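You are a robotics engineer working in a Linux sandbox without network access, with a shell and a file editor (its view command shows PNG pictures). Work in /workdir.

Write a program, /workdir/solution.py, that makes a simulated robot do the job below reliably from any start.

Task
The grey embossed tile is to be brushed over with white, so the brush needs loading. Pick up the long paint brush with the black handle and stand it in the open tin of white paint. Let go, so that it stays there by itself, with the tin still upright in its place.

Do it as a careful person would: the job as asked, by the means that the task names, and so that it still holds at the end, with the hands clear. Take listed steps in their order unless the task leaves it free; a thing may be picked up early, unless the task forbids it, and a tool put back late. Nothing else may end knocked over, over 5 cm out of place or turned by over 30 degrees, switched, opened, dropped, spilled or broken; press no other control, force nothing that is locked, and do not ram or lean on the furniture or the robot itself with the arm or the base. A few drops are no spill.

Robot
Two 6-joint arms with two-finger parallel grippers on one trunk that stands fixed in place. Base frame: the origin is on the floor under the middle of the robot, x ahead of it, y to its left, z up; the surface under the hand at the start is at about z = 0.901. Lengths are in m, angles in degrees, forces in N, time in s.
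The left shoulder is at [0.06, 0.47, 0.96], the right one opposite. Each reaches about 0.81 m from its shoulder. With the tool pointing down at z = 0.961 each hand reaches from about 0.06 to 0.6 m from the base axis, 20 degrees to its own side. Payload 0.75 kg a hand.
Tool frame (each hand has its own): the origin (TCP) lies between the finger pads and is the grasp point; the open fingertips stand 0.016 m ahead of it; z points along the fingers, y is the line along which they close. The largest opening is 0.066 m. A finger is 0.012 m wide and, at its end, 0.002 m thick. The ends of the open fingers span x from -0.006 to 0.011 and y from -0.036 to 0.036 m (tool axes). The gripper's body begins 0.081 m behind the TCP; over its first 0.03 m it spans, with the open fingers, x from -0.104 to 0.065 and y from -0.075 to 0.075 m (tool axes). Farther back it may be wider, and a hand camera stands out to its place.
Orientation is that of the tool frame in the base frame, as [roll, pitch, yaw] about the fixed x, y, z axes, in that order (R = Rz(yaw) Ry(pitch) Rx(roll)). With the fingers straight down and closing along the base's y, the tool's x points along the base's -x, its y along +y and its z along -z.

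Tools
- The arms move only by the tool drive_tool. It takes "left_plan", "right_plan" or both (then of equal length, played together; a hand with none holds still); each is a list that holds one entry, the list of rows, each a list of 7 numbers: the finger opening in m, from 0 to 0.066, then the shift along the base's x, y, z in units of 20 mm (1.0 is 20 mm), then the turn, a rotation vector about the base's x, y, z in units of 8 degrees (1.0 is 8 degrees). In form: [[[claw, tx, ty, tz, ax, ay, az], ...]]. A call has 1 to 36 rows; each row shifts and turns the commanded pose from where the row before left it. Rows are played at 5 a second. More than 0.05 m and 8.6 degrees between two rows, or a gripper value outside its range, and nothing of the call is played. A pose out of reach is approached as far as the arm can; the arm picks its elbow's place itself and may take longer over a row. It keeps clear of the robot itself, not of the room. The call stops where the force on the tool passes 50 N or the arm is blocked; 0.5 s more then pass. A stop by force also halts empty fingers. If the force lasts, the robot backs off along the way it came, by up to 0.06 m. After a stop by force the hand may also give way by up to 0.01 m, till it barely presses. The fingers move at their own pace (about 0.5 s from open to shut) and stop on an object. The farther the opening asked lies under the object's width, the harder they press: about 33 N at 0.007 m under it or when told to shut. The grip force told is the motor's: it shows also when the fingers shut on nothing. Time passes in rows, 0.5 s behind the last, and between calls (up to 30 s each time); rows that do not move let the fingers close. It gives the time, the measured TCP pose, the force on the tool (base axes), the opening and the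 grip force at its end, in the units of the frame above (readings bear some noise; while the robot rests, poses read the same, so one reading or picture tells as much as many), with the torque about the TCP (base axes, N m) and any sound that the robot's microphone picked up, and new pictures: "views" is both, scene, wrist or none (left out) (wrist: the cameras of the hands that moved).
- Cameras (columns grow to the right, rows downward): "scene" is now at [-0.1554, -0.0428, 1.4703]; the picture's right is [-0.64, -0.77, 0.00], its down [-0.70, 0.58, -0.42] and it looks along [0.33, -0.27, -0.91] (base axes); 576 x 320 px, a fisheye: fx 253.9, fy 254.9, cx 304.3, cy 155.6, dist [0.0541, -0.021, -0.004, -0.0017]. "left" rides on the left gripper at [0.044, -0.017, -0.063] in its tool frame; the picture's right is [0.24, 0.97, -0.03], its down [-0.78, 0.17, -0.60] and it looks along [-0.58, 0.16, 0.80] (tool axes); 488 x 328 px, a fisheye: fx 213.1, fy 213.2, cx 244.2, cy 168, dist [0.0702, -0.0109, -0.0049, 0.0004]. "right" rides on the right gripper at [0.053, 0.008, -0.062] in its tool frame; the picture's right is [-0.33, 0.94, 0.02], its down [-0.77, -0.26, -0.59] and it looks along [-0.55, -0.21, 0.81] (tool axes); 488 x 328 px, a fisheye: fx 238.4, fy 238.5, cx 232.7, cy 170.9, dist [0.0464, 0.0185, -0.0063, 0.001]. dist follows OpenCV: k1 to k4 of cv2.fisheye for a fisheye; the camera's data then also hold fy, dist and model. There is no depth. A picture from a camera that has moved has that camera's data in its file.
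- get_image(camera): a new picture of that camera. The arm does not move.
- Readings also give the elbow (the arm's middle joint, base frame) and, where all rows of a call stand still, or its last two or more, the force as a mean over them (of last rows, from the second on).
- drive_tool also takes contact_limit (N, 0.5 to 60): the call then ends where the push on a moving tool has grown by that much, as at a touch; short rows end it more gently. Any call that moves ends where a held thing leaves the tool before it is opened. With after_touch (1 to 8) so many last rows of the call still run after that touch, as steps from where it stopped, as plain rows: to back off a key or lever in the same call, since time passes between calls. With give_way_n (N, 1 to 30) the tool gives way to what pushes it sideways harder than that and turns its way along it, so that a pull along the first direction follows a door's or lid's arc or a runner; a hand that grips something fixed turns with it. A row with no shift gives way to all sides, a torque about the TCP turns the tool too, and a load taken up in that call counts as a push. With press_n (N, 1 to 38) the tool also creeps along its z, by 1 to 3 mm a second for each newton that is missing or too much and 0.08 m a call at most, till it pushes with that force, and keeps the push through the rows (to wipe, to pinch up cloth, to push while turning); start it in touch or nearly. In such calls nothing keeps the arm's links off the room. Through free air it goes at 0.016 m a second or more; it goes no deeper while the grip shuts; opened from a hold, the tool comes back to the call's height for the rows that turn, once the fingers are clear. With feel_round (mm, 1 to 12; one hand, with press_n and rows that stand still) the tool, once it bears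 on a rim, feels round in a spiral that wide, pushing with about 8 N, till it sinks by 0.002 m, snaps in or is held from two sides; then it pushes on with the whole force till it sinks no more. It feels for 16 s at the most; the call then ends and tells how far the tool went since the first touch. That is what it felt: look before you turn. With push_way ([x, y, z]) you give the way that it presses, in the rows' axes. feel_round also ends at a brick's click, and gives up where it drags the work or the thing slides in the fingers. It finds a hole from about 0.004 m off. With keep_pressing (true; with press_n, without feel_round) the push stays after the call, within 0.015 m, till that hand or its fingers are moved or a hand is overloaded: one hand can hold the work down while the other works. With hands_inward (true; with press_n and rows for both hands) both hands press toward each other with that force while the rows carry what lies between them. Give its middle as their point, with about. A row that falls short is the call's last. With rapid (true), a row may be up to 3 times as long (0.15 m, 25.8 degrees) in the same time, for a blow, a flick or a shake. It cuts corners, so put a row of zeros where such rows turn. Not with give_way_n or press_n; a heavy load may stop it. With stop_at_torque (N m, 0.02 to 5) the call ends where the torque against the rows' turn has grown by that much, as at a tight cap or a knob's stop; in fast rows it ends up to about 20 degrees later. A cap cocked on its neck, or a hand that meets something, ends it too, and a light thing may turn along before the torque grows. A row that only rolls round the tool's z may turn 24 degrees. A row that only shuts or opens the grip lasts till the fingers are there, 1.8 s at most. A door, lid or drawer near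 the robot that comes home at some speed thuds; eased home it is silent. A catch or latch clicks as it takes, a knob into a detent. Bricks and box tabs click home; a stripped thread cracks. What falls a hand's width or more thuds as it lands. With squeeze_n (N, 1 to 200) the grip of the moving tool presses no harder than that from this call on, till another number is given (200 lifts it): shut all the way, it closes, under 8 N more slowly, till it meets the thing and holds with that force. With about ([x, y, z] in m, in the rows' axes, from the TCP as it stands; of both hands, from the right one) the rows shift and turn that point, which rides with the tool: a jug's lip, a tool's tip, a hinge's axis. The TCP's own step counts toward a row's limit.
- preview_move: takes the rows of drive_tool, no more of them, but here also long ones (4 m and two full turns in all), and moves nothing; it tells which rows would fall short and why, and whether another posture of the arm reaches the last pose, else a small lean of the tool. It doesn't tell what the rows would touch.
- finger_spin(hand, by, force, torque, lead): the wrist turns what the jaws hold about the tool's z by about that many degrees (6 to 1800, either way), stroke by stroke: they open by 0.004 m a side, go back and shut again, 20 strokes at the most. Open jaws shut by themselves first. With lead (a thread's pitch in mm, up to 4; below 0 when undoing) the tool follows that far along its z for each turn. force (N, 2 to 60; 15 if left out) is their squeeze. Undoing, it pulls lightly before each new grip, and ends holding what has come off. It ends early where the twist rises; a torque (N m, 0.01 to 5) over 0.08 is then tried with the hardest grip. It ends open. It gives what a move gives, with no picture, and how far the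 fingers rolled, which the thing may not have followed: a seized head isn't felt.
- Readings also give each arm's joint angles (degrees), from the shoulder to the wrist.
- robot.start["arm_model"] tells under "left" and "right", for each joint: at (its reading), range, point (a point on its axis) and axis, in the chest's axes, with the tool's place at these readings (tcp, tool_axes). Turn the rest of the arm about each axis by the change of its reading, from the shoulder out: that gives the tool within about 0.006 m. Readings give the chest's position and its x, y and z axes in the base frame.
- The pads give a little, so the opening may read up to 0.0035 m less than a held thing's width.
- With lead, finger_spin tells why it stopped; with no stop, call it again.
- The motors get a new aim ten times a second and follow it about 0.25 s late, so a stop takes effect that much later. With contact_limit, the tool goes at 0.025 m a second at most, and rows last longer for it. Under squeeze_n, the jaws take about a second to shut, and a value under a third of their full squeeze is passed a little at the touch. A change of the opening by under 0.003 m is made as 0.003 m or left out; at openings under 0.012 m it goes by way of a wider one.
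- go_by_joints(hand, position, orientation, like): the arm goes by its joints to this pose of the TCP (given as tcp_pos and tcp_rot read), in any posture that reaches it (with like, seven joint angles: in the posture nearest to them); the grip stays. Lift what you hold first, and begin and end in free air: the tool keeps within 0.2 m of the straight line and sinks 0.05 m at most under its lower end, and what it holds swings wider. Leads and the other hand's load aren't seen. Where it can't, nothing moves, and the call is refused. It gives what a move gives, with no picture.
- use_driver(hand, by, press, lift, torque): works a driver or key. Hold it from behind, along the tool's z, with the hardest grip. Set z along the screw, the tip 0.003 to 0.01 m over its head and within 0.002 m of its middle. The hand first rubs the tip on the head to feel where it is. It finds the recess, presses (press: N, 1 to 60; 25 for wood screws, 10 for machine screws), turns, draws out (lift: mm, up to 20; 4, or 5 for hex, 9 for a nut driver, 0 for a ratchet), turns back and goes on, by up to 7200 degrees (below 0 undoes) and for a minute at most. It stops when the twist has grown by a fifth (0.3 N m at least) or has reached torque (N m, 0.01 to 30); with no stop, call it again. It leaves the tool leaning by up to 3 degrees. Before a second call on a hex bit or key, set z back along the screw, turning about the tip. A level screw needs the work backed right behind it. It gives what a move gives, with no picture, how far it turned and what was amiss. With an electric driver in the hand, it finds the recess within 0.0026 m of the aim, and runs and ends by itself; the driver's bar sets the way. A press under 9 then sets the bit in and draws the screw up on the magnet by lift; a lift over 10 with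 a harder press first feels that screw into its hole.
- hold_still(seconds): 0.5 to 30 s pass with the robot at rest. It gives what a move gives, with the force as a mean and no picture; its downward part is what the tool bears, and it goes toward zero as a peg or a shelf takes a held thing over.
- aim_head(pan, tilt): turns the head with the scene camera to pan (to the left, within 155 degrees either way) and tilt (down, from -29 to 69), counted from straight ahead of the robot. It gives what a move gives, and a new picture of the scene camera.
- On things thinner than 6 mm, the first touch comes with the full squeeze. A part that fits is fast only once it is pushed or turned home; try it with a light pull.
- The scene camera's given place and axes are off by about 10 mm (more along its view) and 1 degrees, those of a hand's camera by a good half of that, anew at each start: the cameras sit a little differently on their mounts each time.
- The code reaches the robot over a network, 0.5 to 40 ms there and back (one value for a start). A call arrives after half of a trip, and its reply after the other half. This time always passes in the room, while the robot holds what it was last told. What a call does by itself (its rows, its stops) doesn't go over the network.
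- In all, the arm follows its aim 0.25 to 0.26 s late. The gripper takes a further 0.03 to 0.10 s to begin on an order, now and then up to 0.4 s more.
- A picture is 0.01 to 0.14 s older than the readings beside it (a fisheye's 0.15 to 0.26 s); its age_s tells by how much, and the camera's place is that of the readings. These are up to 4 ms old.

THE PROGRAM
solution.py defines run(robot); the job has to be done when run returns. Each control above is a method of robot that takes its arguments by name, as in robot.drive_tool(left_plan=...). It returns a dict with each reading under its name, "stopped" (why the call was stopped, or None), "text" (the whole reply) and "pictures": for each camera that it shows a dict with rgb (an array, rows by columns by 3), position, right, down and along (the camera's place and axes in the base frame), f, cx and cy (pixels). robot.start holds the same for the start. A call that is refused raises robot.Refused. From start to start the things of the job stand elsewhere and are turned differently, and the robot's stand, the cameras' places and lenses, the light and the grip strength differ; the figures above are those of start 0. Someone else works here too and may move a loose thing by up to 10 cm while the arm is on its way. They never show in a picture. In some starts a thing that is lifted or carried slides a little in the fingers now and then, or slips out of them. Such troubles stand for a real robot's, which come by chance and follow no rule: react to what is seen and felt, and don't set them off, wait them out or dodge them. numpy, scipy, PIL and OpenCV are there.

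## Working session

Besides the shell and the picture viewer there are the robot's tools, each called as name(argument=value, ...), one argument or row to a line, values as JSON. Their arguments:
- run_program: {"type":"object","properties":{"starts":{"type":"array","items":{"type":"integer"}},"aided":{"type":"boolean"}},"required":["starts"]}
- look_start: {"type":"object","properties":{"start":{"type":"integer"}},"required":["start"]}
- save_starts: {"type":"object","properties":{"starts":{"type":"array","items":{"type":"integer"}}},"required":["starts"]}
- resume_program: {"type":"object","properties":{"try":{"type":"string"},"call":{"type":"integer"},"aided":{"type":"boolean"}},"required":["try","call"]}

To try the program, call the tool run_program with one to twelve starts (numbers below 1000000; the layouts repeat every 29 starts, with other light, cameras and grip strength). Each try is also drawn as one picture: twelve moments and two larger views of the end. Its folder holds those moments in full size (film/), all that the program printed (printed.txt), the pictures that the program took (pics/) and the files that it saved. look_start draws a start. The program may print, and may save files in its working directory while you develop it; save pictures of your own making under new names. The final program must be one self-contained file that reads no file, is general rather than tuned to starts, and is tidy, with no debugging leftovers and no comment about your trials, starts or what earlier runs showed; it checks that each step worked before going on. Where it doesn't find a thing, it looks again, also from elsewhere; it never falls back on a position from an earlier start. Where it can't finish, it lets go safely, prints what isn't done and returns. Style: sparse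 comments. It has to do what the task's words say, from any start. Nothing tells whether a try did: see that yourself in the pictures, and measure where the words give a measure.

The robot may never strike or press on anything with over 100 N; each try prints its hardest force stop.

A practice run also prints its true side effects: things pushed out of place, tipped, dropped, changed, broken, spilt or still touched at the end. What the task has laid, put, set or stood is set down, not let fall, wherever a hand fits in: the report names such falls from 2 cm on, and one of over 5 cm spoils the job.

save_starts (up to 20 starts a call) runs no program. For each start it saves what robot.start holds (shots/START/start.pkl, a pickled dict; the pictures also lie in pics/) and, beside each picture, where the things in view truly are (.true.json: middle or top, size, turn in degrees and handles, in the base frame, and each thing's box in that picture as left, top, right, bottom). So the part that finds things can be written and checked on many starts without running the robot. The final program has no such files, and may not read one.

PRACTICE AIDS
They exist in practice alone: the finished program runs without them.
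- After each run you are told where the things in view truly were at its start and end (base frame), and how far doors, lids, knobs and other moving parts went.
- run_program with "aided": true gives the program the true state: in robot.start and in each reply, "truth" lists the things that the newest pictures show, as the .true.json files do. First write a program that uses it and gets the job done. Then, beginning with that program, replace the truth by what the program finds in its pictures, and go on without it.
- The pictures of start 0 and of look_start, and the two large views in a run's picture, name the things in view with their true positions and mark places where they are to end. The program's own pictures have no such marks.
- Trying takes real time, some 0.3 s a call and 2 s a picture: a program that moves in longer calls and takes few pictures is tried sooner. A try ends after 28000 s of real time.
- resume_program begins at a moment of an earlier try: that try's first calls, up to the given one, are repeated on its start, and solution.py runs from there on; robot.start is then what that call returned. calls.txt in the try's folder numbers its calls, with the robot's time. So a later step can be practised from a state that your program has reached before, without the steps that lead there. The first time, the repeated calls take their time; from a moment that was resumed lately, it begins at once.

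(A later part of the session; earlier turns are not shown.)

run_program(
  starts=[39,35,45,12],
  aided=true,
)

```text
start 39: the program ran to its end; ended at 88 s after 46 calls; force stops 0; side effects: none; picture: runs/011_start39/film.png
truly, at the start (base frame, m): long black brush middle [0.449, -0.051, 0.898], turned 134.0 degrees; white paint tin middle [0.576, 0.028, 0.937], turned -85.0 degrees; two-tier stand middle [1.193, 0.039, 1.04], turned 64.0 degrees; glue stick middle [0.611, 0.243, 0.939], turned 51.0 degrees
truly, at the end (base frame, m): long black brush middle [0.554, -0.019, 1.012], turned 66.0 degrees; white paint tin middle [0.576, 0.027, 0.937], turned -85.0 degrees; two-tier stand middle [1.193, 0.039, 1.04], turned 64.0 degrees; pillar candle middle [0.533, 0.616, 0.954], turned -131.0 degrees
The brush stands in the tin of white paint.

start 35: the program ran to its end; ended at 100 s after 58 calls; force stops 0; side effects: none; picture: runs/011_start35/film.png
truly, at the start (base frame, m): long black brush middle [0.425, -0.266, 0.902], turned -52.0 degrees; white paint tin middle [0.569, 0.041, 0.941], turned -86.0 degrees; two-tier stand middle [1.158, 0.033, 1.044], turned -94.0 degrees; pillar candle middle [0.569, 0.646, 0.954], turned -35.0 degrees; wooden plaque middle [0.581, 0.416, 0.903], turned -83.0 degrees; lid middle [0.458, -0.58, 1.02], turned 13.0 degrees
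truly, at the end (base frame, m): long black brush middle [0.551, -0.01, 1.018], turned 70.0 degrees; white paint tin middle [0.569, 0.041, 0.941], turned -86.0 degrees; two-tier stand middle [1.158, 0.033, 1.044], turned -94.0 degrees; lid middle [0.458, -0.58, 1.02], turned 13.0 degrees; stoneware jar middle [0.458, -0.58, 0.955], turned 13.0 degrees; pillar candle middle [0.569, 0.646, 0.954], turned -35.0 degrees; wooden plaque middle [0.581, 0.416, 0.903], turned -83.0 degrees
Setback: the brush is no longer where it was seen.
The brush stands in the tin of white paint.

start 45: the program ran to its end; ended at 1175 s after 720 calls; force stops 0; side effects: none; picture: runs/011_start45/film.png
truly, at the start (base frame, m): long black brush middle [0.486, -0.117, 0.899], turned 112.0 degrees; white paint tin middle [0.667, 0.087, 0.938], turned -97.0 degrees; two-tier stand middle [1.299, -0.068, 1.041], turned 27.0 degrees; lid middle [0.535, -0.438, 1.064], turned 42.0 degrees
truly, at the end (base frame, m): long black brush middle [0.453, -0.103, 0.899], turned 111.0 degrees; white paint tin middle [0.667, 0.087, 0.938], turned -97.0 degrees; two-tier stand middle [1.299, -0.068, 1.041], turned 27.0 degrees; lid middle [0.535, -0.438, 1.064], turned 42.0 degrees; spray can middle [0.535, -0.438, 0.98], turned 42.0 degrees
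Setback: the brush is no longer where it was seen.
Setback: the tin cannot be reached with the brush held like this.
Setback: stopped in row 5 (right hand): the held thing left the tool; the commanded pose is now the measured one.
Setback: the tin cannot be reached with the brush held like this.
Setback: the tin cannot be reached with the brush held like this.
Setback: stopped in row 1 (right hand): the held thing left the tool; the commanded pose is now the measured one.
Setback: the tin cannot be reached with the brush held like this.
Setback: the tin cannot be reached with the brush held like this.
Setback: the tin cannot be reached with the brush held like this.
Setback: the tin cannot be reached with the brush held like this.
Setback: the tin cannot be reached with the brush held like this.
Setback: the tin cannot be reached with the brush held like this.
Setback: the tin cannot be reached with the brush held like this.
Setback: the tin cannot be reached with the brush held like this.
Not done: the brush has not been stood in the tin, because the tin cannot be reached with the brush held like this.

start 12: the program ran to its end; ended at 156 s after 90 calls; force stops 0; side effects: none; picture: runs/011_start12/film.png
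truly, at the start (base frame, m): long black brush middle [0.371, -0.225, 0.901], turned 132.0 degrees; white paint tin middle [0.558, 0.038, 0.94], turned -84.0 degrees; two-tier stand middle [1.129, -0.053, 1.043], turned -172.0 degrees; lid middle [0.547, -0.428, 1.083], turned 9.0 degrees; pillar candle middle [0.574, 0.614, 0.956], turned -31.0 degrees; wooden plaque middle [0.566, 0.389, 0.902], turned -113.0 degrees; furniture polish can middle [0.547, -0.428, 0.991], turned 9.0 degrees
truly, at the end (base frame, m): long black brush middle [0.538, -0.022, 1.023], turned 72.0 degrees; white paint tin middle [0.558, 0.038, 0.94], turned -84.0 degrees; two-tier stand middle [1.129, -0.053, 1.043], turned -172.0 degrees; lid middle [0.547, -0.428, 1.083], turned 9.0 degrees; furniture polish can middle [0.547, -0.428, 0.991], turned 9.0 degrees; pillar candle middle [0.574, 0.614, 0.956], turned -31.0 degrees; wooden plaque middle [0.566, 0.389, 0.902], turned -113.0 degrees
Setback: the brush is no longer where it was seen.
Setback: stopped in row 5 (right hand): the held thing left the tool; the commanded pose is now the measured one.
The brush stands in the tin of white paint.
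```

```bash
cd /workdir && cat -n dev/final.py | sed -n 1,380p
```

```text
     1	"""Pick up the long black brush and stand it, bristles down, in the tin of white paint.
     2	
     3	The right hand does the work. Its fingers hide the bristles from its own camera, so the
     4	head camera and the left hand's camera guide the brush into the tin from two sides.
     5	"""
     6	from collections import namedtuple
     7	from functools import partial
     8	from itertools import product
     9	
    10	import cv2
    11	import numpy as np
    12	from scipy.ndimage import map_coordinates
    13	from scipy.spatial.transform import Rotation
    14	
    15	DEG = np.pi / 180
    16	UP = np.array([0.0, 0.0, 1.0])
    17	TABLE = 0.901  # nominal; the grip goes by touch and the dip by heights seen against the tin
    18	
    19	# Brush: half width and half thickness at stations counted from the bristle tip.
    20	# Its frame lies at station GRIP, with x toward the bristles and y along their width.
    21	BRISTLES, NECK, GRIP, LENGTH = 0.0375, 0.0755, 0.16, 0.289
    22	STATIONS = np.array([0.0, BRISTLES, NECK, 0.085, 0.1, 0.115, 0.13, 0.155, 0.19, 0.24, LENGTH])
    23	HALF_WIDTH = np.array([19.5, 17.0, 15.8, 13.8, 10.3, 8.3, 7.6, 6.9, 6.1, 5.0, 3.6]) / 1000
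    24	HALF_THICK = np.array([3.0, 5.0, 7.4, 7.4, 7.4, 7.4, 7.3, 6.9, 6.1, 5.0, 3.6]) / 1000
    25	
    26	# Tin: its frame lies in the middle of its mouth, z up.
    27	TIN_RADIUS, TIN_HEIGHT, MOUTH_RADIUS = 0.0435, 0.094, 0.0395
    28	FULL_DEPTH = 0.087
    29	LEANS = (26, 24, 28, 22, 30, 20, 32, 18, 34, 36)
    30	
    31	OPEN, AJAR, PAD_GIVE = 0.066, 0.046, 0.0007
    32	FINGERTIP = np.array([0.0, 0.0, 0.016])
    33	HAND_HULL = np.array(
    34	    [(x, side * y, z) for y, z in ((0.026, 0.016), (0.042, -0.016), (0.058, -0.048))
    35	     for x in (-0.01, 0.01) for side in (-1, 1)]
    36	    + list(product(np.linspace(-0.104, 0.065, 5), np.linspace(-0.075, 0.075, 5), (-0.081, -0.111))))
    37	
    38	# Grasps as (shift toward the bristles, pitch, roll, yaw), best first. The pitch of a dipping grasp
    39	# lets a level hand hold the brush at its lean; a fetching grasp only moves it to a better place.
    40	DIPPING_GRASPS = sorted(
    41	    product((0, -0.012, 0.012), (25, 20), (0, 7, -7, 14, -14), (0, 8, -8)),
    42	    key=lambda g: np.linalg.norm(np.subtract(g, (0, 25, 0, 0)) / (0.012, 5, 9, 5)))
    43	FETCHING_GRASPS = sorted(
    44	    product((0, 0.025, -0.025, 0.045, -0.05), (0, 12, -12, 25, -25), range(-32, 33, 4), (0, 8, -8)),
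    45	    key=lambda g: np.linalg.norm(np.divide(g, (0.03, 15, 5, 5))))
    46	
    47	HEAD_AIMS = ((-10, 45), (-30, 55), (15, 55), (-10, 68))
    48	ATTEMPTS = 14
    49	
    50	Pose = namedtuple("Pose", "p R")
    51	Fit = namedtuple("Fit", "pose score")
    52	
    53	
    54	class Setback(Exception):
    55	    """A step did not work, but may on another attempt."""
    56	
    57	
    58	class NotFound(Exception):
    59	    """A thing shows in none of the views."""
    60	
    61	
    62	# Geometry
    63	
    64	def unit(v):
    65	    return v / (np.linalg.norm(v, axis=-1, keepdims=True) + 1e-12)
    66	
    67	
    68	def azimuth(v):
    69	    return np.arctan2(v[1], v[0])
    70	
    71	
    72	def turn(vector):
    73	    return Rotation.from_rotvec(vector).as_matrix()
    74	
    75	
    76	def turn_between(start, end):
    77	    return Rotation.from_matrix(end @ start.T).as_rotvec()
    78	
    79	
    80	def rx(a):
    81	    return np.array([[1, 0, 0], [0, np.cos(a), -np.sin(a)], [0, np.sin(a), np.cos(a)]])
    82	
    83	
    84	def ry(a):
    85	    return np.array([[np.cos(a), 0, np.sin(a)], [0, 1, 0], [-np.sin(a), 0, np.cos(a)]])
    86	
    87	
    88	def rz(a):
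    89	    return np.array([[np.cos(a), -np.sin(a), 0], [np.sin(a), np.cos(a), 0], [0, 0, 1]])
    90	
    91	
    92	def pointing(heading, pitch, roll=0.0):
    93	    """Tool axes with the fingers raised by pitch from straight down toward the heading."""
    94	    return rz(heading) @ rx(roll) @ ry(np.pi - pitch)
    95	
    96	
    97	def camera_up(heading, pitch):
    98	    return pointing(heading, pitch) @ rz(np.pi)
    99	
   100	
   101	def chain(a, b):
   102	    return Pose(a.p + a.R @ b.p, a.R @ b.R)
   103	
   104	
   105	def inverse(a):
   106	    return Pose(-a.R.T @ a.p, a.R.T)
   107	
   108	
   109	def shifted(a, by):
   110	    return Pose(a.p + by, a.R)
   111	
   112	
   113	def varied(pose, x):
   114	    """The pose, shifted by x[..., :3] and turned by x[..., 3:] degrees in its own axes."""
   115	    return Pose(pose.p + x[..., :3] @ pose.R.T, pose.R @ turn(x[..., 3:] * DEG))
   116	
   117	
   118	def placed(poses, points):
   119	    return poses.p[..., None, :] + points @ np.swapaxes(poses.R, -1, -2)
   120	
   121	
   122	def circles(radii, depths, degrees):
   123	    radii, depths, angles = np.broadcast_arrays(np.c_[radii], np.c_[depths], degrees * DEG)
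   124	    return np.stack([radii * np.cos(angles), radii * np.sin(angles), -depths], axis=-1)
   125	
   126	
   127	def tip_of(brush):
   128	    return brush.p + GRIP * brush.R[:, 0]
   129	
   130	
   131	# Seeing
   132	
   133	class View:
   134	    """One fisheye picture; a correction moves its camera."""
   135	
   136	    def __init__(self, picture, correction=None):
   137	        axes = np.array([picture["right"], picture["down"], picture["along"]], float)
   138	        self.camera = Pose(np.array(picture["position"], float), axes.T)
   139	        if correction:
   140	            self.camera = chain(correction, self.camera)
   141	        self.focal = np.array([picture["f"], picture["fy"]])
   142	        self.centre = np.array([picture["cx"], picture["cy"]])
   143	        self.dist = np.r_[np.array(picture["dist"])[::-1], 1.0]
   144	        rgb = cv2.GaussianBlur(np.asarray(picture["rgb"], np.float32), (0, 0), 0.6)
   145	        rgb += 0.1 * np.percentile(rgb, 80) + 0.1
   146	        self.tone = np.log(rgb.mean(axis=2))
   147	        self.redness = np.log(rgb[..., 0] / rgb[..., 2])
   148	        self.blueness = np.log(rgb[..., 2] / rgb[..., 1])
   149	
   150	    def project(self, points):
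   151	        c = (points - self.camera.p) @ self.camera.R
   152	        r = np.hypot(c[..., 0], c[..., 1]) + 1e-9
   153	        angle = np.minimum(np.arctan2(r, c[..., 2]), 1.3)
   154	        scale = angle * np.polyval(self.dist, angle**2) / r
   155	        return c[..., :2] * scale[..., None] * self.focal + self.centre
   156	
   157	    def read(self, layer, pixels):
   158	        """Values at these pixels; nan outside the picture or the lens circle."""
   159	        values = map_coordinates(layer, [pixels[..., 1], pixels[..., 0]], order=1, cval=np.nan)
   160	        off = (pixels - self.centre) / self.focal
   161	        return np.where(np.hypot(off[..., 0], off[..., 1]) < 1.1, values, np.nan)
   162	
   163	    def sample(self, layer, poses, points):
   164	        """Values at these points of a thing, for each of its poses."""
   165	        values = self.read(layer, self.project(placed(poses, points.reshape(-1, 3))))
   166	        return values.reshape(values.shape[:-1] + points.shape[:-1])
   167	
   168	    def change_from(self, earlier):
   169	        change = np.stack([self.tone - earlier.tone, 2 * (self.redness - earlier.redness)])
   170	        return np.hypot(*(change - np.median(change, axis=(1, 2), keepdims=True)))
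   171	
   172	
   173	def evidence(contrasts, full):
   174	    """Mean of the contrasts that are in view, each softly limited to 1 at about the full one."""
   175	    count = np.maximum(np.isfinite(contrasts).sum(axis=-1), 0.4 * contrasts.shape[-1])
   176	    return np.nansum(np.tanh(1.3 * contrasts / full), axis=-1) / count
   177	
   178	
   179	def best(fits):
   180	    return max(fits, key=lambda fit: fit.score)
   181	
   182	
   183	def search(score, guess, spread, samples=4000, rounds=24, seed=0):
   184	    """Evolve the best scoring pose within the spread of the guess."""
   185	    rng = np.random.default_rng(seed)
   186	    x = rng.uniform(-1, 1, (samples, 6))
   187	    values = np.concatenate([score(varied(guess, part * spread)) for part in np.array_split(x, samples // 250)])
   188	    for size in np.geomspace(0.3, 0.02, rounds):
   189	        kept = np.argsort(-values)[:40]
   190	        parents, a, b = x[rng.choice(kept, (3, 300))]
   191	        jitter = rng.normal(0, size, (300, 6)) * rng.uniform(0, 1, (300, 1))**2
   192	        new = np.clip(parents + (a - b) * rng.uniform(0, 1, (300, 1)) + jitter, -1, 1)
   193	        x, values = np.r_[x[kept], new], np.r_[values[kept], score(varied(guess, new * spread))]
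   194	    return Fit(varied(guess, x[np.argmax(values)] * spread), float(values.max()))
   195	
   196	
   197	def brush_sides(view, poses, stations):
   198	    """Pixels of the brush's two silhouette edges at these stations."""
   199	    w, h = np.interp(stations, STATIONS, HALF_WIDTH), np.interp(stations, STATIONS, HALF_THICK)
   200	    eye = np.einsum("...i,...ij->...j", view.camera.p - poses.p, poses.R)
   201	    a, b = eye[..., 1:2] / w, eye[..., 2:3] / h
   202	    facing, half = np.arctan2(b, a), np.arccos(1 / np.maximum(np.hypot(a, b), 1.01))
   203	    along = np.broadcast_to(GRIP - stations, a.shape)
   204	    return np.stack([view.project(placed(poses, np.stack([along, w * np.cos(t), h * np.sin(t)], axis=-1)))
   205	                     for t in (facing - half, facing + half)])
   206	
   207	
   208	def outline_score(view, poses):
   209	    """Match of the brush's silhouette and of the borders between its parts."""
   210	    def contrast(pixels, step):
   211	        outer, inner = view.read(view.tone, np.stack([pixels + step, pixels - step]))
   212	        return outer - inner
   213	
   214	    handle = brush_sides(view, poses, np.geomspace(0.079, 0.28, 24))
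   215	    across = handle - handle[::-1]
   216	    outward = unit(across)
   217	    # Taking off the wider step leaves true edges and cancels soft shadows.
   218	    sharp = evidence(contrast(handle, outward) - 0.3 * contrast(handle, 3 * outward), 0.2)
   219	    broad = evidence(contrast(handle, outward + 0.25 * across), 0.5)
   220	    head = brush_sides(view, poses, np.linspace(0.006, 0.07, 8))
   221	    head = evidence(np.abs(contrast(head, unit(head - head[::-1]))), 0.4)
   222	
   223	    normal = poses.R[..., 2]
   224	    face = shifted(poses, 0.005 * normal * np.sign(((view.camera.p - poses.p) * normal).sum(axis=-1, keepdims=True)))
   225	    marks = np.array([[GRIP - s, y, 0] for s, y in [*product((NECK, BRISTLES), (-0.009, 0, 0.009)), (LENGTH, 0)]])
   226	    borders = view.project(placed(face, marks))
   227	    onward = view.project(placed(face, marks + [0.002, 0, 0])) - borders
   228	    neck, bristles, end = (evidence(c, 0.6) for c in np.split(contrast(borders, onward + unit(onward)), [3, 6], -1))
   229	    return (0.4 * sharp + 0.25 * broad + 0.1 * head).mean(axis=0) + 0.13 * neck + 0.07 * bristles - 0.05 * end
   230	
   231	
   232	def lying_score(view, poses):
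   233	    """Match of the brush from afar: a dark handle with the same ground on both sides, and a bright ferrule."""
   234	    def at(layer, stations, y):
   235	        return view.sample(layer, poses, np.stack(np.broadcast_arrays(GRIP - np.array(stations), y, 0.002), axis=-1))
   236	
   237	    stations = np.geomspace(0.082, 0.28, 20)
   238	    w = np.interp(stations, STATIONS, HALF_WIDTH)
   239	    beside = np.outer([-1, 1], w + 0.014)
   240	    handle = np.array([0.4, 0.4, 0.2]) @ np.sort(at(view.tone, stations, np.outer([-0.6, 0, 0.6], w)), axis=-2)
   241	    dark = evidence(at(view.tone, stations, beside).min(axis=-2) - handle, 0.6)
   242	    ferrule = at(view.tone, [0.061, 0.065, 0.07], np.c_[[-0.008, 0, 0.008]]).mean(axis=-1)
   243	    step = evidence(ferrule - at(view.tone, 0.082, [-0.008, 0, 0.008]), 1.2)
   244	    ground = at(view.tone, [0.055, 0.065, 0.075], np.c_[[-0.027, 0.027]]).max(axis=-2)
   245	    gleam = evidence(ferrule.mean(axis=-1, keepdims=True) - ground, 0.33)
   246	    uneven = evidence(np.array([1, -1]) @ at(view.redness, stations, beside), 0.16)
   247	    return 0.55 * dark + 0.25 * step + 0.2 * gleam - 0.25 * uneven**2
   248	
   249	
   250	def dark_strokes(view, count):
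   251	    """Middles and directions of the most handle-like strokes on the table."""
   252	    size, middle = 440, np.array([0.45, -0.1, TABLE + 0.008])
   253	    axis = (np.arange(size) - size / 2) * 0.003
   254	    x, y = np.meshgrid(axis, axis)
   255	    plan = view.read(view.tone, view.project(middle + np.stack([x, y, 0 * x], axis=-1)))
   256	    plan = np.where((np.abs(x) < 0.42) & np.isfinite(plan), plan, -999).astype(np.float32)
   257	    strokes = []
   258	    for degrees in np.arange(0, 180, 2.5):
   259	        warp = cv2.getRotationMatrix2D((size / 2, size / 2), degrees, 1)
   260	        tone = cv2.blur(cv2.warpAffine(plan, warp, (size, size), borderValue=-999), (3, 3))
   261	        dark = np.minimum(np.roll(tone, 5, axis=0), np.roll(tone, -5, axis=0)) - tone
   262	        dark[cv2.erode(tone, np.ones((3, 3))) < 0] = -1
   263	        dark = cv2.blur(np.clip(dark, -0.3, 0.5), (61, 1))
   264	        R = rz(degrees * DEG)
   265	        for _ in range(3):
   266	            _, value, _, spot = cv2.minMaxLoc(dark)
   267	            cv2.ellipse(dark, spot, (40, 10), 0, 0, 360, -1, -1)
   268	            strokes.append(Fit(Pose(middle + R @ [axis[spot[0]], axis[spot[1]], 0], R), value))
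   269	    kept = []
   270	    for stroke, _ in sorted(strokes, key=lambda fit: -fit.score):
   271	        if all(np.linalg.norm(stroke.p - other.p) > 0.05 for other in kept):
   272	            kept.append(stroke)
   273	    return kept[:count]
   274	
   275	
   276	def spot_brush(view):
   277	    guesses = [chain(stroke, Pose(0.025 * way[:, 0], way))
   278	               for stroke in dark_strokes(view, 8) for way in (rz(0), rz(np.pi))]
   279	    return best(search(partial(lying_score, view), guess, [0.06, 0.008, 0, 0, 0, 5], 1000, 8) for guess in guesses)
   280	
   281	
   282	def far_tin_score(view, poses):
   283	    """Match of the open tin from afar: a light rim over a purple, a pale and a yellow band."""
   284	    rim = np.diff(view.sample(view.tone, poses, circles([0.032, 0.043, 0.054], [0], np.arange(0, 360, 20))), axis=-2)
   285	    wall = circles([0.042], [0.011, 0.032, 0.055, 0.077], np.linspace(135, 225, 9))
   286	    tone, blue = (np.diff(view.sample(layer, poses, wall), axis=-2) for layer in (view.tone, view.blueness))
   287	    marks = np.concatenate([evidence(rim, np.c_[[0.3, -0.12]]), evidence(tone, np.c_[[-0.3, 0.3, -0.3]]),
   288	                            evidence(blue, np.c_[[0.06, -0.06, -0.12]])], axis=-1)
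   289	    return np.sort(marks, axis=-1) @ np.linspace(0.2, 0.05, 8)
   290	
   291	
   292	def near_tin_score(view, poses):
   293	    """Match of the tin from near: a dark ring inside the light rim, a dark seam at the foot, and white paint."""
   294	    def at(radii, depths, degrees):
   295	        return np.moveaxis(view.sample(view.tone, poses, circles(radii, depths, facing + degrees)), -2, 0)
   296	
   297	    facing = azimuth(view.camera.p - poses.p.reshape(-1, 3).mean(axis=0)) / DEG
   298	    hollow, ring, rim = at(MOUTH_RADIUS + np.array([-0.005, 0, 0.004]), [0], np.arange(0, 360, 10))
   299	    wall, seam, ground = at([TIN_RADIUS], TIN_HEIGHT + np.array([-0.01, -0.002, 0.006]), np.linspace(-60, 60, 12))
   300	    lining, paint = at([0.04, 0.02], [0.012, 0.04], np.linspace(130, 230, 7))
   301	    return (0.3 * evidence(np.minimum(hollow, rim) - ring, 0.06) + 0.35 * evidence(rim - ring, 0.12)
   302	            + 0.25 * evidence(np.minimum(wall, ground) - seam, 0.06) + 0.1 * evidence(paint - lining, 0.3))
   303	
   304	
   305	def spot_tin(view):
   306	    x, y = np.meshgrid(np.arange(0.25, 0.9, 0.006), np.arange(-0.55, 0.55, 0.006))
   307	    mouths = np.c_[x.ravel(), y.ravel(), np.full(x.size, TABLE + TIN_HEIGHT)]
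   308	    score = partial(far_tin_score, view)
   309	    likely = mouths[np.argsort(-score(Pose(mouths, np.eye(3))))[:5]]
   310	    return best(search(score, Pose(mouth, np.eye(3)), [0.008, 0.008, 0, 0, 0, 0], 500, 3) for mouth in likely)
   311	
   312	
   313	def standing_score(views, earlier, tin):
   314	    """How clearly all views show a new rod that leans in the tin; paint changes the brush's colour."""
   315	    heading, lean, aside, behind = np.array(
   316	        list(product(range(0, 360, 2), range(20, 44), (-0.008, 0, 0.008), (0.022, 0.03)))).T
   317	    R = Rotation.from_euler("ZY", np.c_[heading, 90 - lean], degrees=True).as_matrix()
   318	    crossing = tin.p - behind[:, None] * unit(R[..., 0] * [1, 1, 0]) + aside[:, None] * R[..., 1]
   319	    scores = []
   320	    for view, before in zip(views, earlier):
   321	        change = view.change_from(before)
   322	        sides = brush_sides(view, Pose(crossing - 0.047 * R[..., 0], R), np.linspace(0.13, 0.28, 14))
   323	        beside = view.read(change, sides + 3 * unit(sides - sides[::-1])).max(axis=0)
   324	        scores.append(evidence(view.read(change, sides.mean(axis=0)) - beside, 0.15))
   325	    return float(np.min(scores, axis=0).max())
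   326	
   327	
   328	# Moving
   329	
   330	class Arm:
   331	    """One arm: its latest readings, its kinematics and its ways of moving."""
   332	
   333	    UPPER, FORE, HAND, CRANK = 0.3059, 0.3, 0.2, 11.27 * DEG
   334	    STRETCH = 0.59  # shoulder to wrist; a straighter arm moves badly
   335	
   336	    def __init__(self, robot, side):
   337	        self.robot, self.side, self.opening = robot, side, OPEN
   338	        model = robot.start["arm_model"][side]
   339	        self.shoulder = np.add(robot.start["chest position"], model["point"][1])
   340	        self.low, self.high = (np.delete(model["range"], 2, axis=0) + [3, -3]).T * DEG
   341	        self.note(robot.start)
   342	
   343	    def note(self, reply):
   344	        angles = Rotation.from_euler("xyz", reply[self.side + "_tcp_rot"], degrees=True)
   345	        self.pose = Pose(np.array(reply[self.side + "_tcp_pos"]), angles.as_matrix())
   346	        self.roll = reply[self.side + "_joint angles"][6] * (DEG if self.side == "right" else -DEG)
   347	        self.support = reply[self.side + "_ft_force"][2]
   348	        self.width = reply[self.side + "_gripper_width"]
   349	        self.holding = self.opening == 0 and self.width > 0.005
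   350	
   351	    def picture(self):
   352	        return self.robot.get_image(camera=self.side)["pictures"][self.side]
   353	
   354	    def wrist(self, pose):
   355	        return pose.p - self.HAND * pose.R[:, 2] - self.shoulder
   356	
   357	    def pose_at(self, q):
   358	        upper, fore = rz(q[0]) @ ry(q[1] + self.CRANK), rz(q[0]) @ ry(q[1] + q[2])
   359	        R = fore @ rz(q[3]) @ ry(q[4]) @ rz(q[5])
   360	        return Pose(self.shoulder + (self.UPPER * upper + self.FORE * fore + self.HAND * R)[:, 2], R)
   361	
   362	    def joints_for(self, pose):
   363	        wrist = self.wrist(pose)
   364	        bend = np.arccos(np.clip((wrist @ wrist - self.UPPER**2 - self.FORE**2) / (2 * self.UPPER * self.FORE), -1, 1))
   365	        lean = np.arccos(unit(wrist)[2]) - np.arctan2(self.FORE * np.sin(bend), self.UPPER + self.FORE * np.cos(bend))
   366	        W = (rz(azimuth(wrist)) @ ry(lean + bend)).T @ pose.R
   367	        return np.array([azimuth(wrist), lean - self.CRANK, bend + self.CRANK,
   368	                         azimuth(W[:, 2]), np.arccos(np.clip(W[2, 2], -1, 1)), np.arctan2(W[2, 1], -W[2, 0])])
   369	
   370	    def reaches(self, pose, stretch=STRETCH):
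   371	        if np.linalg.norm(self.wrist(pose)) > stretch:
   372	            return False
   373	        q = self.joints_for(pose)
   374	        return bool(np.all((self.low < q) & (q < self.high)))
   375	
   376	    def drawn_in(self, pose, stretch=STRETCH):
   377	        """The pose, moved level toward the shoulder until it is within reach."""
   378	        wrist = self.wrist(pose)
   379	        excess = np.hypot(*wrist[:2]) - np.sqrt(max(stretch**2 - wrist[2]**2, 0.01))
   380	        return shifted(pose, -max(excess, 0) * unit(wrist * [1, 1, 0]))
```

```bash
cd /workdir && cat -n dev/final.py | sed -n 380,730p; cat dev/build.sh dev/w_log.py dev/w_hooks.py dev/show.py
```

```text
   380	        return shifted(pose, -max(excess, 0) * unit(wrist * [1, 1, 0]))
   381	
   382	    def play(self, poses):
   383	        """Drive through the poses. Rows count from the measured pose, so a repeat takes out the sag."""
   384	        rows = [[self.opening, *((b.p - a.p) / 0.02).tolist(), *(turn_between(a.R, b.R) / (8 * DEG)).tolist()]
   385	                for a, b in zip([self.pose] + poses, poses + poses[-1:])]
   386	        for first in range(0, len(rows), 36):
   387	            reply = self.robot.drive_tool(**{self.side + "_plan": [rows[first:first + 36]]})
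   388	            self.note(reply)
   389	            if reply["stopped"]:
   390	                raise Setback(reply["stopped"])
   391	
   392	    def glide(self, goal, step=0.02):
   393	        start, spin = self.pose, turn_between(self.pose.R, goal.R)
   394	        count = int(max(np.linalg.norm(goal.p - start.p) / step, np.linalg.norm(spin) / (5 * DEG))) + 1
   395	        shares = np.arange(1, count + 1) / count
   396	        self.play([Pose(start.p + k * (goal.p - start.p), turn(k * spin) @ start.R) for k in shares])
   397	
   398	    def settle(self, goal):
   399	        for _ in range(4):
   400	            self.glide(goal, 0.008)
   401	            if np.linalg.norm(goal.p - self.pose.p) < 0.004 or self.support > 20:
   402	                break
   403	
   404	    def swing(self, goal, like=None):
   405	        """Go by the joints. With like, the last joint ends on the same side of its stop as in that pose."""
   406	        start, end = self.joints_for(self.pose), self.joints_for(goal)
   407	        start[5] = np.unwrap([self.roll, start[5]])[1]
   408	        if like:
   409	            end[5] = np.unwrap([self.joints_for(like)[5], end[5]])[1]
   410	        path = [self.pose_at(q) for q in np.linspace(start, np.clip(end, self.low, self.high), 400)]
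   411	        rows = np.cumsum([max(np.linalg.norm(b.p - a.p) / 0.03, np.linalg.norm(turn_between(a.R, b.R)) / (6.8 * DEG))
   412	                          for a, b in zip(path[:1] + path, path)])
   413	        self.play([path[k] for k in np.flatnonzero(np.diff(rows // 1))] + path[-1:])
   414	
   415	    def set_opening(self, opening):
   416	        self.opening = opening
   417	        self.play([self.pose] * 3)
   418	
   419	    def touch_table(self):
   420	        """Sink in small steps until the hand stalls under a load; joint friction gives one or the other."""
   421	        stalls = 0
   422	        for _ in range(30):
   423	            height = self.pose.p[2]
   424	            self.play([shifted(self.pose, -0.003 * UP)])
   425	            stalls = stalls + 1 if height - self.pose.p[2] < 0.0006 else 0
   426	            if self.support > (7 if stalls else 20) or stalls > 8:
   427	                return
   428	        raise Setback("the fingers found no table")
   429	
   430	    def rise(self):
   431	        for height, stretch in ((0.08, 0.6), (0.17, 0.595), (0.29, 0.56)):
   432	            if self.pose.p[2] < TABLE + height - 0.02:
   433	                self.glide(self.drawn_in(Pose(np.r_[self.pose.p[:2], TABLE + height], self.pose.R), stretch))
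   434	
   435	    def park(self):
   436	        self.opening = OPEN
   437	        self.swing(Pose(self.shoulder + [0.22, 0, 0.26], pointing(0, 0)))
   438	
   439	
   440	# The job
   441	
   442	class Job:
   443	    def __init__(self, robot):
   444	        self.robot = robot
   445	        self.hand, self.helper = Arm(robot, "right"), Arm(robot, "left")
   446	        self.tin = None          # as the head camera places it
   447	        self.aim = None          # the head's pan and tilt that show the tin
   448	        self.correction = None   # makes the helper's camera agree about the tin
   449	        self.earlier = None      # both views of the tin without the brush
   450	        self.first_place = None  # where the brush lay at first: free table
   451	        self.held = None         # the brush in the tool frame, while nothing else bears it
   452	        self.offset = None       # from the hand's reading to where the cameras see it
   453	
   454	    def head_view(self, aim):
   455	        return View(self.robot.aim_head(pan=aim[0], tilt=aim[1])["pictures"]["scene"])
   456	
   457	    def tin_views(self):
   458	        return self.head_view(self.aim), View(self.helper.picture(), self.correction)
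   459	
   460	    def helper_posts(self):
   461	        """Poses from which the helper sees the tin between its fingers, across the head camera's line of sight."""
   462	        lens = chain(inverse(self.helper.pose), View(self.helper.picture()).camera).p
   463	        for heading, distance in product((-80, -68, -56, -44), (0.35, 0.33)):
   464	            R = camera_up(heading * DEG, 82 * DEG)
   465	            pose = Pose(self.tin.p + [-0.015, 0, 0.075] - R @ (lens + distance * unit(FINGERTIP - lens)), R)
   466	            if self.helper.reaches(pose, 0.57):
   467	                yield pose
   468	
   469	    def find_tin(self):
   470	        """Find the tin with the head camera and then with the helper's. Gives both views."""
   471	        for self.aim in HEAD_AIMS:
   472	            head = self.head_view(self.aim)
   473	            tin, score = spot_tin(head)
   474	            if score > 0.48:
   475	                break
   476	        else:
   477	            raise NotFound("the open tin of white paint is not to be seen")
   478	        posted = self.tin is not None and np.linalg.norm(tin.p - self.tin.p) < 0.02
   479	        self.tin = tin
   480	        side = self.side_view() if posted else None
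   481	        if side is None:
   482	            for post in self.helper_posts():
   483	                self.helper.swing(post)
   484	                side = self.side_view()
   485	                if side:
   486	                    break
   487	            else:
   488	                raise NotFound("the tin is not to be seen from near")
   489	        return head, side
   490	
   491	    def side_view(self):
   492	        picture = self.helper.picture()
   493	        fit = search(partial(near_tin_score, View(picture)), self.tin, [0.09, 0.08, 0.04, 0, 0, 0], 20000)
   494	        if fit.score < 0.22:
   495	            return None
   496	        self.correction = chain(self.tin, inverse(fit.pose))
   497	        return View(picture, self.correction)
   498	
   499	    def table_views(self):
   500	        yield self.earlier[0]
   501	        for aim in HEAD_AIMS[::-1]:
   502	            yield self.head_view(aim)
   503	        for heading in (65 * DEG, 25 * DEG):
   504	            self.hand.swing(Pose(self.hand.shoulder + rz(heading) @ [0.3, 0, 0.3], pointing(heading, 5 * DEG)))
   505	            yield View(self.hand.picture())
   506	
   507	    def find_brush(self):
   508	        for view in self.table_views():
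   509	            brush, score = spot_brush(view)
   510	            if score > 0.62:
   511	                self.first_place = self.first_place or brush
   512	                return brush
   513	        raise NotFound("the brush is to be seen neither in the tin nor on the table")
   514	
   515	    def look_closer(self, guess, spread):
   516	        fit = search(partial(outline_score, View(self.hand.picture())), guess, spread)
   517	        if fit.score < 0.33:
   518	            raise Setback("the brush is no longer where it was seen")
   519	        return Pose(fit.pose.p, rz(azimuth(fit.pose.R[:, 0])))
   520	
   521	    def free_grasp(self, brush, tin, options, stretch):
   522	        """The first of the grasps that is in reach and clear of the tin."""
   523	        for along, pitch, roll, yaw in options:
   524	            grasp = chain(brush, Pose(np.array([along, 0, 0.008]), pointing(yaw * DEG, pitch * DEG, roll * DEG)))
   525	            x, y, z = (placed(grasp, HAND_HULL) - tin.p).T
   526	            if np.maximum(np.hypot(x, y) - TIN_RADIUS, z).min() > 0.015 and self.hand.reaches(grasp, stretch):
   527	                return grasp
   528	        return None
   529	
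   530	    def plan_grasp(self, brush, tin):
   531	        """A grasp, and whether it serves for dipping."""
   532	        dipping = self.free_grasp(brush, tin, DIPPING_GRASPS, 0.58)
   533	        grasp = dipping or self.free_grasp(brush, tin, FETCHING_GRASPS, 0.588)
   534	        if grasp is None:
   535	            raise Setback("the hand cannot get at the brush")
   536	        return grasp, dipping is not None
   537	
   538	    def gripped_at(self):
   539	        """How far from station GRIP toward the bristles the fingers are, told by the handle's taper."""
   540	        return GRIP - np.interp((self.hand.width + PAD_GIVE) / 2, HALF_WIDTH[::-1], STATIONS[::-1])
   541	
   542	    def grip(self):
   543	        hand = self.hand
   544	        hand.touch_table()
   545	        # The lower finger of a rolled hand rises as it closes, so follow the table down.
   546	        if abs(hand.pose.R[2, 1]) > 0.18:
   547	            for opening in (0.037, 0.028, 0.02):
   548	                hand.set_opening(opening)
   549	                if hand.support < 11:
   550	                    hand.touch_table()
   551	        hand.set_opening(0.0)
   552	        if not hand.holding:
   553	            raise Setback("the fingers missed the handle")
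   554	
   555	    def pick_up(self, seen):
   556	        """Grip the handle and lift it. Tells whether the grasp serves for dipping."""
   557	        hand = self.hand
   558	        grasp, _ = self.plan_grasp(seen, self.tin)
   559	        for height in (0.29, 0.13):
   560	            hand.swing(hand.drawn_in(chain(seen, Pose(height * UP, pointing(0, 0))), 0.575), like=grasp)
   561	        brush = self.look_closer(seen, [0.05, 0.05, 0.015, 0, 5, 12])
   562	        tin = shifted(self.tin, np.clip(brush.p - seen.p, -0.02, 0.02))
   563	        grasp, _ = self.plan_grasp(brush, tin)
   564	        hand.opening = AJAR
   565	        hand.swing(hand.drawn_in(shifted(grasp, 0.05 * UP)))
   566	        brush = self.look_closer(brush, [0.012, 0.02, 0.01, 0, 5, 7])
   567	        grasp, for_dipping = self.plan_grasp(brush, tin)
   568	        hand.settle(shifted(grasp, 0.022 * UP))
   569	        self.look_closer(brush, [0.015, 0.012, 0.01, 0, 5, 5])
   570	        self.grip()
   571	
   572	        if for_dipping and abs(self.gripped_at()) > 0.024:
   573	            brush = shifted(brush, -self.gripped_at() * brush.R[:, 0])
   574	            hand.set_opening(AJAR)
   575	            hand.settle(shifted(hand.pose, 0.025 * UP))
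   576	            grasp, for_dipping = self.plan_grasp(brush, tin)
   577	            hand.settle(shifted(grasp, 0.022 * UP))
   578	            self.grip()
   579	
   580	        self.held = inverse(Pose(np.array([self.gripped_at(), 0, 0.008]), brush.R.T @ grasp.R))
   581	        hand.rise()
   582	        self.check_grip()
   583	        return for_dipping
   584	
   585	    def check_grip(self):
   586	        if not self.hand.holding:
   587	            raise Setback("the brush slipped out of the fingers")
   588	
   589	    def lay_down(self):
   590	        """Lay the brush at or near its first place, so that a dipping grasp is easy."""
   591	        hand = self.hand
   592	        inward = unit((hand.shoulder - self.first_place.p) * [1, 1, 0])
   593	        for shift, flip in product((0, 0.03, 0.06, 0.09), (0, np.pi)):
   594	            place = Pose(self.first_place.p + shift * inward, self.first_place.R @ rz(flip))
   595	            if self.free_grasp(place, self.tin, DIPPING_GRASPS[:1], 0.565):
   596	                break
   597	        pose = chain(place, Pose(np.array([self.gripped_at(), 0, 0]), pointing(0, np.clip(self.slant(), -0.45, 0.45))))
   598	        hand.rise()
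   599	        hand.swing(hand.drawn_in(shifted(pose, 0.29 * UP), 0.56), like=pose)
   600	        hand.swing(hand.drawn_in(shifted(pose, 0.14 * UP), 0.58))
   601	        hand.settle(hand.drawn_in(shifted(pose, 0.05 * UP), 0.58))
   602	        hand.touch_table()
   603	
   604	    def slant(self):
   605	        """The angle by which the held brush's bristles lead the fingers."""
   606	        return np.arctan2(self.held.R[2, 0], -self.held.R[0, 0])
   607	
   608	    def bearing(self):
   609	        """The hand's heading at the tin: with the wrist bent, and out of the head camera's line of sight."""
   610	        return max(azimuth(self.tin.p - self.hand.shoulder) + 20 * DEG, azimuth(self.tin.p) + 57 * DEG)
   611	
   612	    def watch(self, views):
   613	        """Measure the held brush against the tin. Gives how far its tip is from where it was expected."""
   614	        def score(poses):
   615	            return sum(outline_score(view, poses) for view in views)
   616	
   617	        self.check_grip()
   618	        hand = self.hand.pose
   619	        expected = chain(shifted(hand, self.offset), self.held)
   620	        spreads = [[0.015, 0.015, 0.015, 0, 8, 5]] + 2 * [[0.055, 0.055, 0.055, 0, 32, 12]]
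   621	        brush = best(search(score, expected, spread, 6000, seed=k) for k, spread in enumerate(spreads)).pose
   622	        if score(brush) < 0.85 or min(outline_score(view, brush) for view in views) < 0.25:
   623	            raise Setback("the held brush is not clearly seen")
   624	        fingers = brush.p + brush.R @ [self.gripped_at(), 0, 0.008]
   625	        self.offset = fingers - hand.p
   626	        self.held = chain(inverse(Pose(fingers, hand.R)), brush)
   627	        return np.linalg.norm(tip_of(brush) - tip_of(expected))
   628	
   629	    def dip_pose(self, depth):
   630	        """The tool pose that puts the bristle tip this far below the rim, on its slanting way to the bottom."""
   631	        tip = self.tin.p + rz(self.bearing()) @ [0.3 * max(depth, 0) - 0.006, 0, -depth]
   632	        for lean in LEANS:
   633	            R = camera_up(self.bearing(), (90 + lean) * DEG - self.slant())
   634	            seen = Pose(tip - R @ tip_of(self.held), R)
   635	            pose = shifted(seen, -self.offset)
   636	            if placed(seen, HAND_HULL)[:, 2].min() > self.tin.p[2] - TIN_HEIGHT + 0.02 and self.hand.reaches(pose):
   637	                return pose
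   638	        raise Setback("the tin cannot be reached with the brush held like this")
   639	
   640	    def line_up(self):
   641	        """Carry the brush to the tin and bring its tip over the mouth, until two looks agree."""
   642	        hand = self.hand
   643	        R = camera_up(self.bearing(), 91 * DEG)
   644	        for short in (0.13, 0.05):
   645	            tip = self.tin.p + rz(self.bearing()) @ [-short, 0, 0.07]
   646	            hand.swing(hand.drawn_in(Pose(tip - R @ tip_of(self.held), R), 0.575))
   647	        self.offset = np.zeros(3)
   648	        self.watch(self.find_tin())
   649	        for _ in range(4):
   650	            hand.settle(self.dip_pose(-0.028))
   651	            if self.watch(self.tin_views()) < 0.01:
   652	                return
   653	        raise Setback("the brush does not stay lined up with the tin")
   654	
   655	    def dip(self):
   656	        hand = self.hand
   657	        entry, halfway, bottom = (self.dip_pose(depth) for depth in (0.012, 0.05, FULL_DEPTH))
   658	        for pose in (entry, halfway):
   659	            hand.settle(pose)
   660	            self.check_grip()
   661	            if np.linalg.norm(pose.p - hand.pose.p) > 0.015:
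   662	                raise Setback("the brush does not go into the tin")
   663	        self.held = None
   664	        hand.settle(bottom)
   665	
   666	    def let_go(self):
   667	        """Leave the brush in the tin or on the table, and take the hand out of the way."""
   668	        hand = self.hand
   669	        if self.held and hand.holding:
   670	            self.lay_down()
   671	        self.held = None
   672	        if hand.pose.R[2, 0] > 0.6:
   673	            # At the tin the handle leans toward the hand, so back off before rising.
   674	            hand.set_opening(0.025)
   675	            hand.set_opening(OPEN)
   676	            for back, up in ((0.08, 0.035), (0.09, 0.09)):
   677	                away = rz(azimuth(hand.pose.R[:, 2])) @ [-back, 0, up]
   678	                hand.glide(hand.drawn_in(shifted(hand.pose, away)), 0.01)
   679	        elif hand.opening < AJAR:
   680	            hand.set_opening(AJAR)
   681	        hand.rise()
   682	        hand.park()
   683	
   684	    def is_done(self):
   685	        if self.earlier is None:
   686	            return False
   687	        views = self.tin_views()
   688	        upright = search(partial(far_tin_score, views[0]), self.tin, [0.03, 0.03, 0, 0, 0, 0], 1000, 4)
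   689	        return upright.score > 0.4 and standing_score(views, self.earlier, upright.pose) > 0.33
   690	
   691	    def attempt(self):
   692	        self.earlier = self.find_tin()
   693	        if self.pick_up(self.find_brush()):
   694	            self.line_up()
   695	            self.dip()
   696	
   697	    def work(self):
   698	        """Gives None once the job is seen to be done, else what stood in the way."""
   699	        trouble = "the brush did not stay in the tin"
   700	        for remaining in range(ATTEMPTS, -1, -1):
   701	            try:
   702	                if self.tin is None:
   703	                    self.helper.park()
   704	                self.let_go()
   705	                if self.is_done():
   706	                    return None
   707	                if remaining:
   708	                    self.attempt()
   709	            except (Setback, self.robot.Refused) as setback:
   710	                trouble = str(setback)
   711	                print(f"Setback: {trouble}.")
   712	            except NotFound as missing:
   713	                return str(missing)
   714	        return trouble
   715	
   716	
   717	def run(robot):
   718	    job = Job(robot)
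   719	    trouble = job.work()
   720	    try:
   721	        job.let_go()
   722	        job.helper.park()
   723	    except (Setback, robot.Refused) as setback:
   724	        print(f"The hands could not be drawn back: {setback}.")
   725	    if trouble:
   726	        print(f"Not done: the brush has not been stood in the tin, because {trouble}.")
   727	    else:
   728	        print("The brush stands in the tin of white paint.")
#!/bin/bash
cd /workdir; cat dev/final.py dev/w_log.py dev/w_hooks.py "$@" > solution.py; cd /tmp && python3 /workdir/solution.py && echo built


import pickle, time, traceback
np.set_printoptions(precision=3, suppress=True, linewidth=200)
OUT = open("out.txt", "w"); LOG = []
def log(*a):
    print(*[round(x, 3) if isinstance(x, float) else x.round(1) if isinstance(x, np.ndarray) and abs(x).max() > 1.5 else x for x in a], file=OUT, flush=True)
class Spy:
    def __init__(s, robot): s.r = robot; s.start = robot.start; s.Refused = robot.Refused; s.true = {}; s.last = robot.start
    def __getattr__(s, name):
        def call(**kw):
            r = getattr(s.r, name)(**kw)
            tag = "/".join(f.name for f in traceback.extract_stack()[:-1] if f.name in vars(Job) and f.name != "attempt")
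            LOG.append((tag, r))
            if "right_tcp_pos" in r: s.last = r
            for o in r.get("truth") or []: s.true[o["name"]] = o
            if r.get("stopped"): log("STOP", len(LOG), tag, r["stopped"])
            return r
        return call
_run = run
def run(robot):
    spy = Spy(robot)
    try: _run(spy)
    finally:
        log("END", spy.last["time"], len(LOG)); pickle.dump(LOG, open("log.pkl", "wb"))
def hook(owner, name, after):
    f = getattr(owner, name) if owner else globals()[name]
    def g(*a, **k):
        try: r = f(*a, **k)
        except Exception as e:
            if name == "attempt" or name == "let_go": log("SETBACK", len(LOG), name, e)
            raise
        after(r, *a); return r
    setattr(owner, name, g) if owner else globals().__setitem__(name, g)
mm = lambda v: (np.array(v) * 1000).round().astype(int)
LAST = {}
hook(None, "search", lambda r, *a: LAST.update(fit=r))
hook(None, "spot_brush", lambda r, *a: log("spot", mm(r.pose.p)[:2], round(azimuth(r.pose.R[:, 0]) / DEG), round(r.score, 2)))
hook(None, "spot_tin", lambda r, *a: log("tin", round(r.score, 2)))
hook(None, "standing_score", lambda r, *a: log("stand", round(r, 2), "upright", round(LAST["fit"].score, 2)))
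hook(Job, "side_view", lambda r, *a: log("side", round(LAST["fit"].score, 2)))
hook(Job, "look_closer", lambda r, s, g, _: log("look", mm(g.R.T @ (r.p - g.p)), round(LAST["fit"].score, 2)))
def _g(r, s, b, t):
    e = Rotation.from_matrix(b.R.T @ r[0].R).as_euler("ZXY", degrees=True)
    d = (int(mm((r[0].p - b.p) @ b.R[:, 0])), round((-e[2]) % 360 - 180), round(e[1]), round(e[0]))
    if d != (0, 25, 0, 0): log("grasp", d, r[1])
hook(Job, "plan_grasp", _g)
hook(Arm, "touch_table", lambda r, s: log("touch", round(float(s.pose.p[2]), 3), s.support))
hook(Job, "grip", lambda r, s: log("grip", mm(s.gripped_at())))
hook(Job, "lay_down", lambda r, s: log("laid"))
for n in ("attempt", "let_go"): hook(Job, n, lambda *a: 0)
def _true_tip(s):
    if not s.robot.true: return ""
    b, n = s.robot.true["long black brush"], s.robot.true["white paint tin"]
    y, l = b["yaw"] * DEG, (b["tilt"] - 90) * DEG
    d = np.array([np.cos(y) * np.sin(l), np.sin(y) * np.sin(l), -np.cos(l)])
    return f"true {mm(rz(-s.bearing()) @ (b['centre'] + 0.1445 * d - n['centre'] - 0.047 * UP))} {b['tilt'] - 90}"
def _w(r, s, views):
    b = chain(shifted(s.hand.pose, s.offset), s.held)
    log("watch", mm(r), "slant", round(s.slant() / DEG), "tip", mm(rz(-s.bearing()) @ (tip_of(b) - s.tin.p)), *[round(float(outline_score(v, b)), 2) for v in views], _true_tip(s))
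hook(Job, "watch", _w)
hook(Job, "dip", lambda r, s: log("dip", mm(s.gripped_at()), s.hand.support, _true_tip(s)))
import sys,glob
for pre in sys.argv[1:]:
  for f in sorted(glob.glob(f'/workdir/runs/{pre}/out.txt')):
    print('==',f.split('/')[-2],'; '.join(' '.join(l.split())[:90].replace('[ ','[') for l in open(f) if not l.startswith('STOP')))
```

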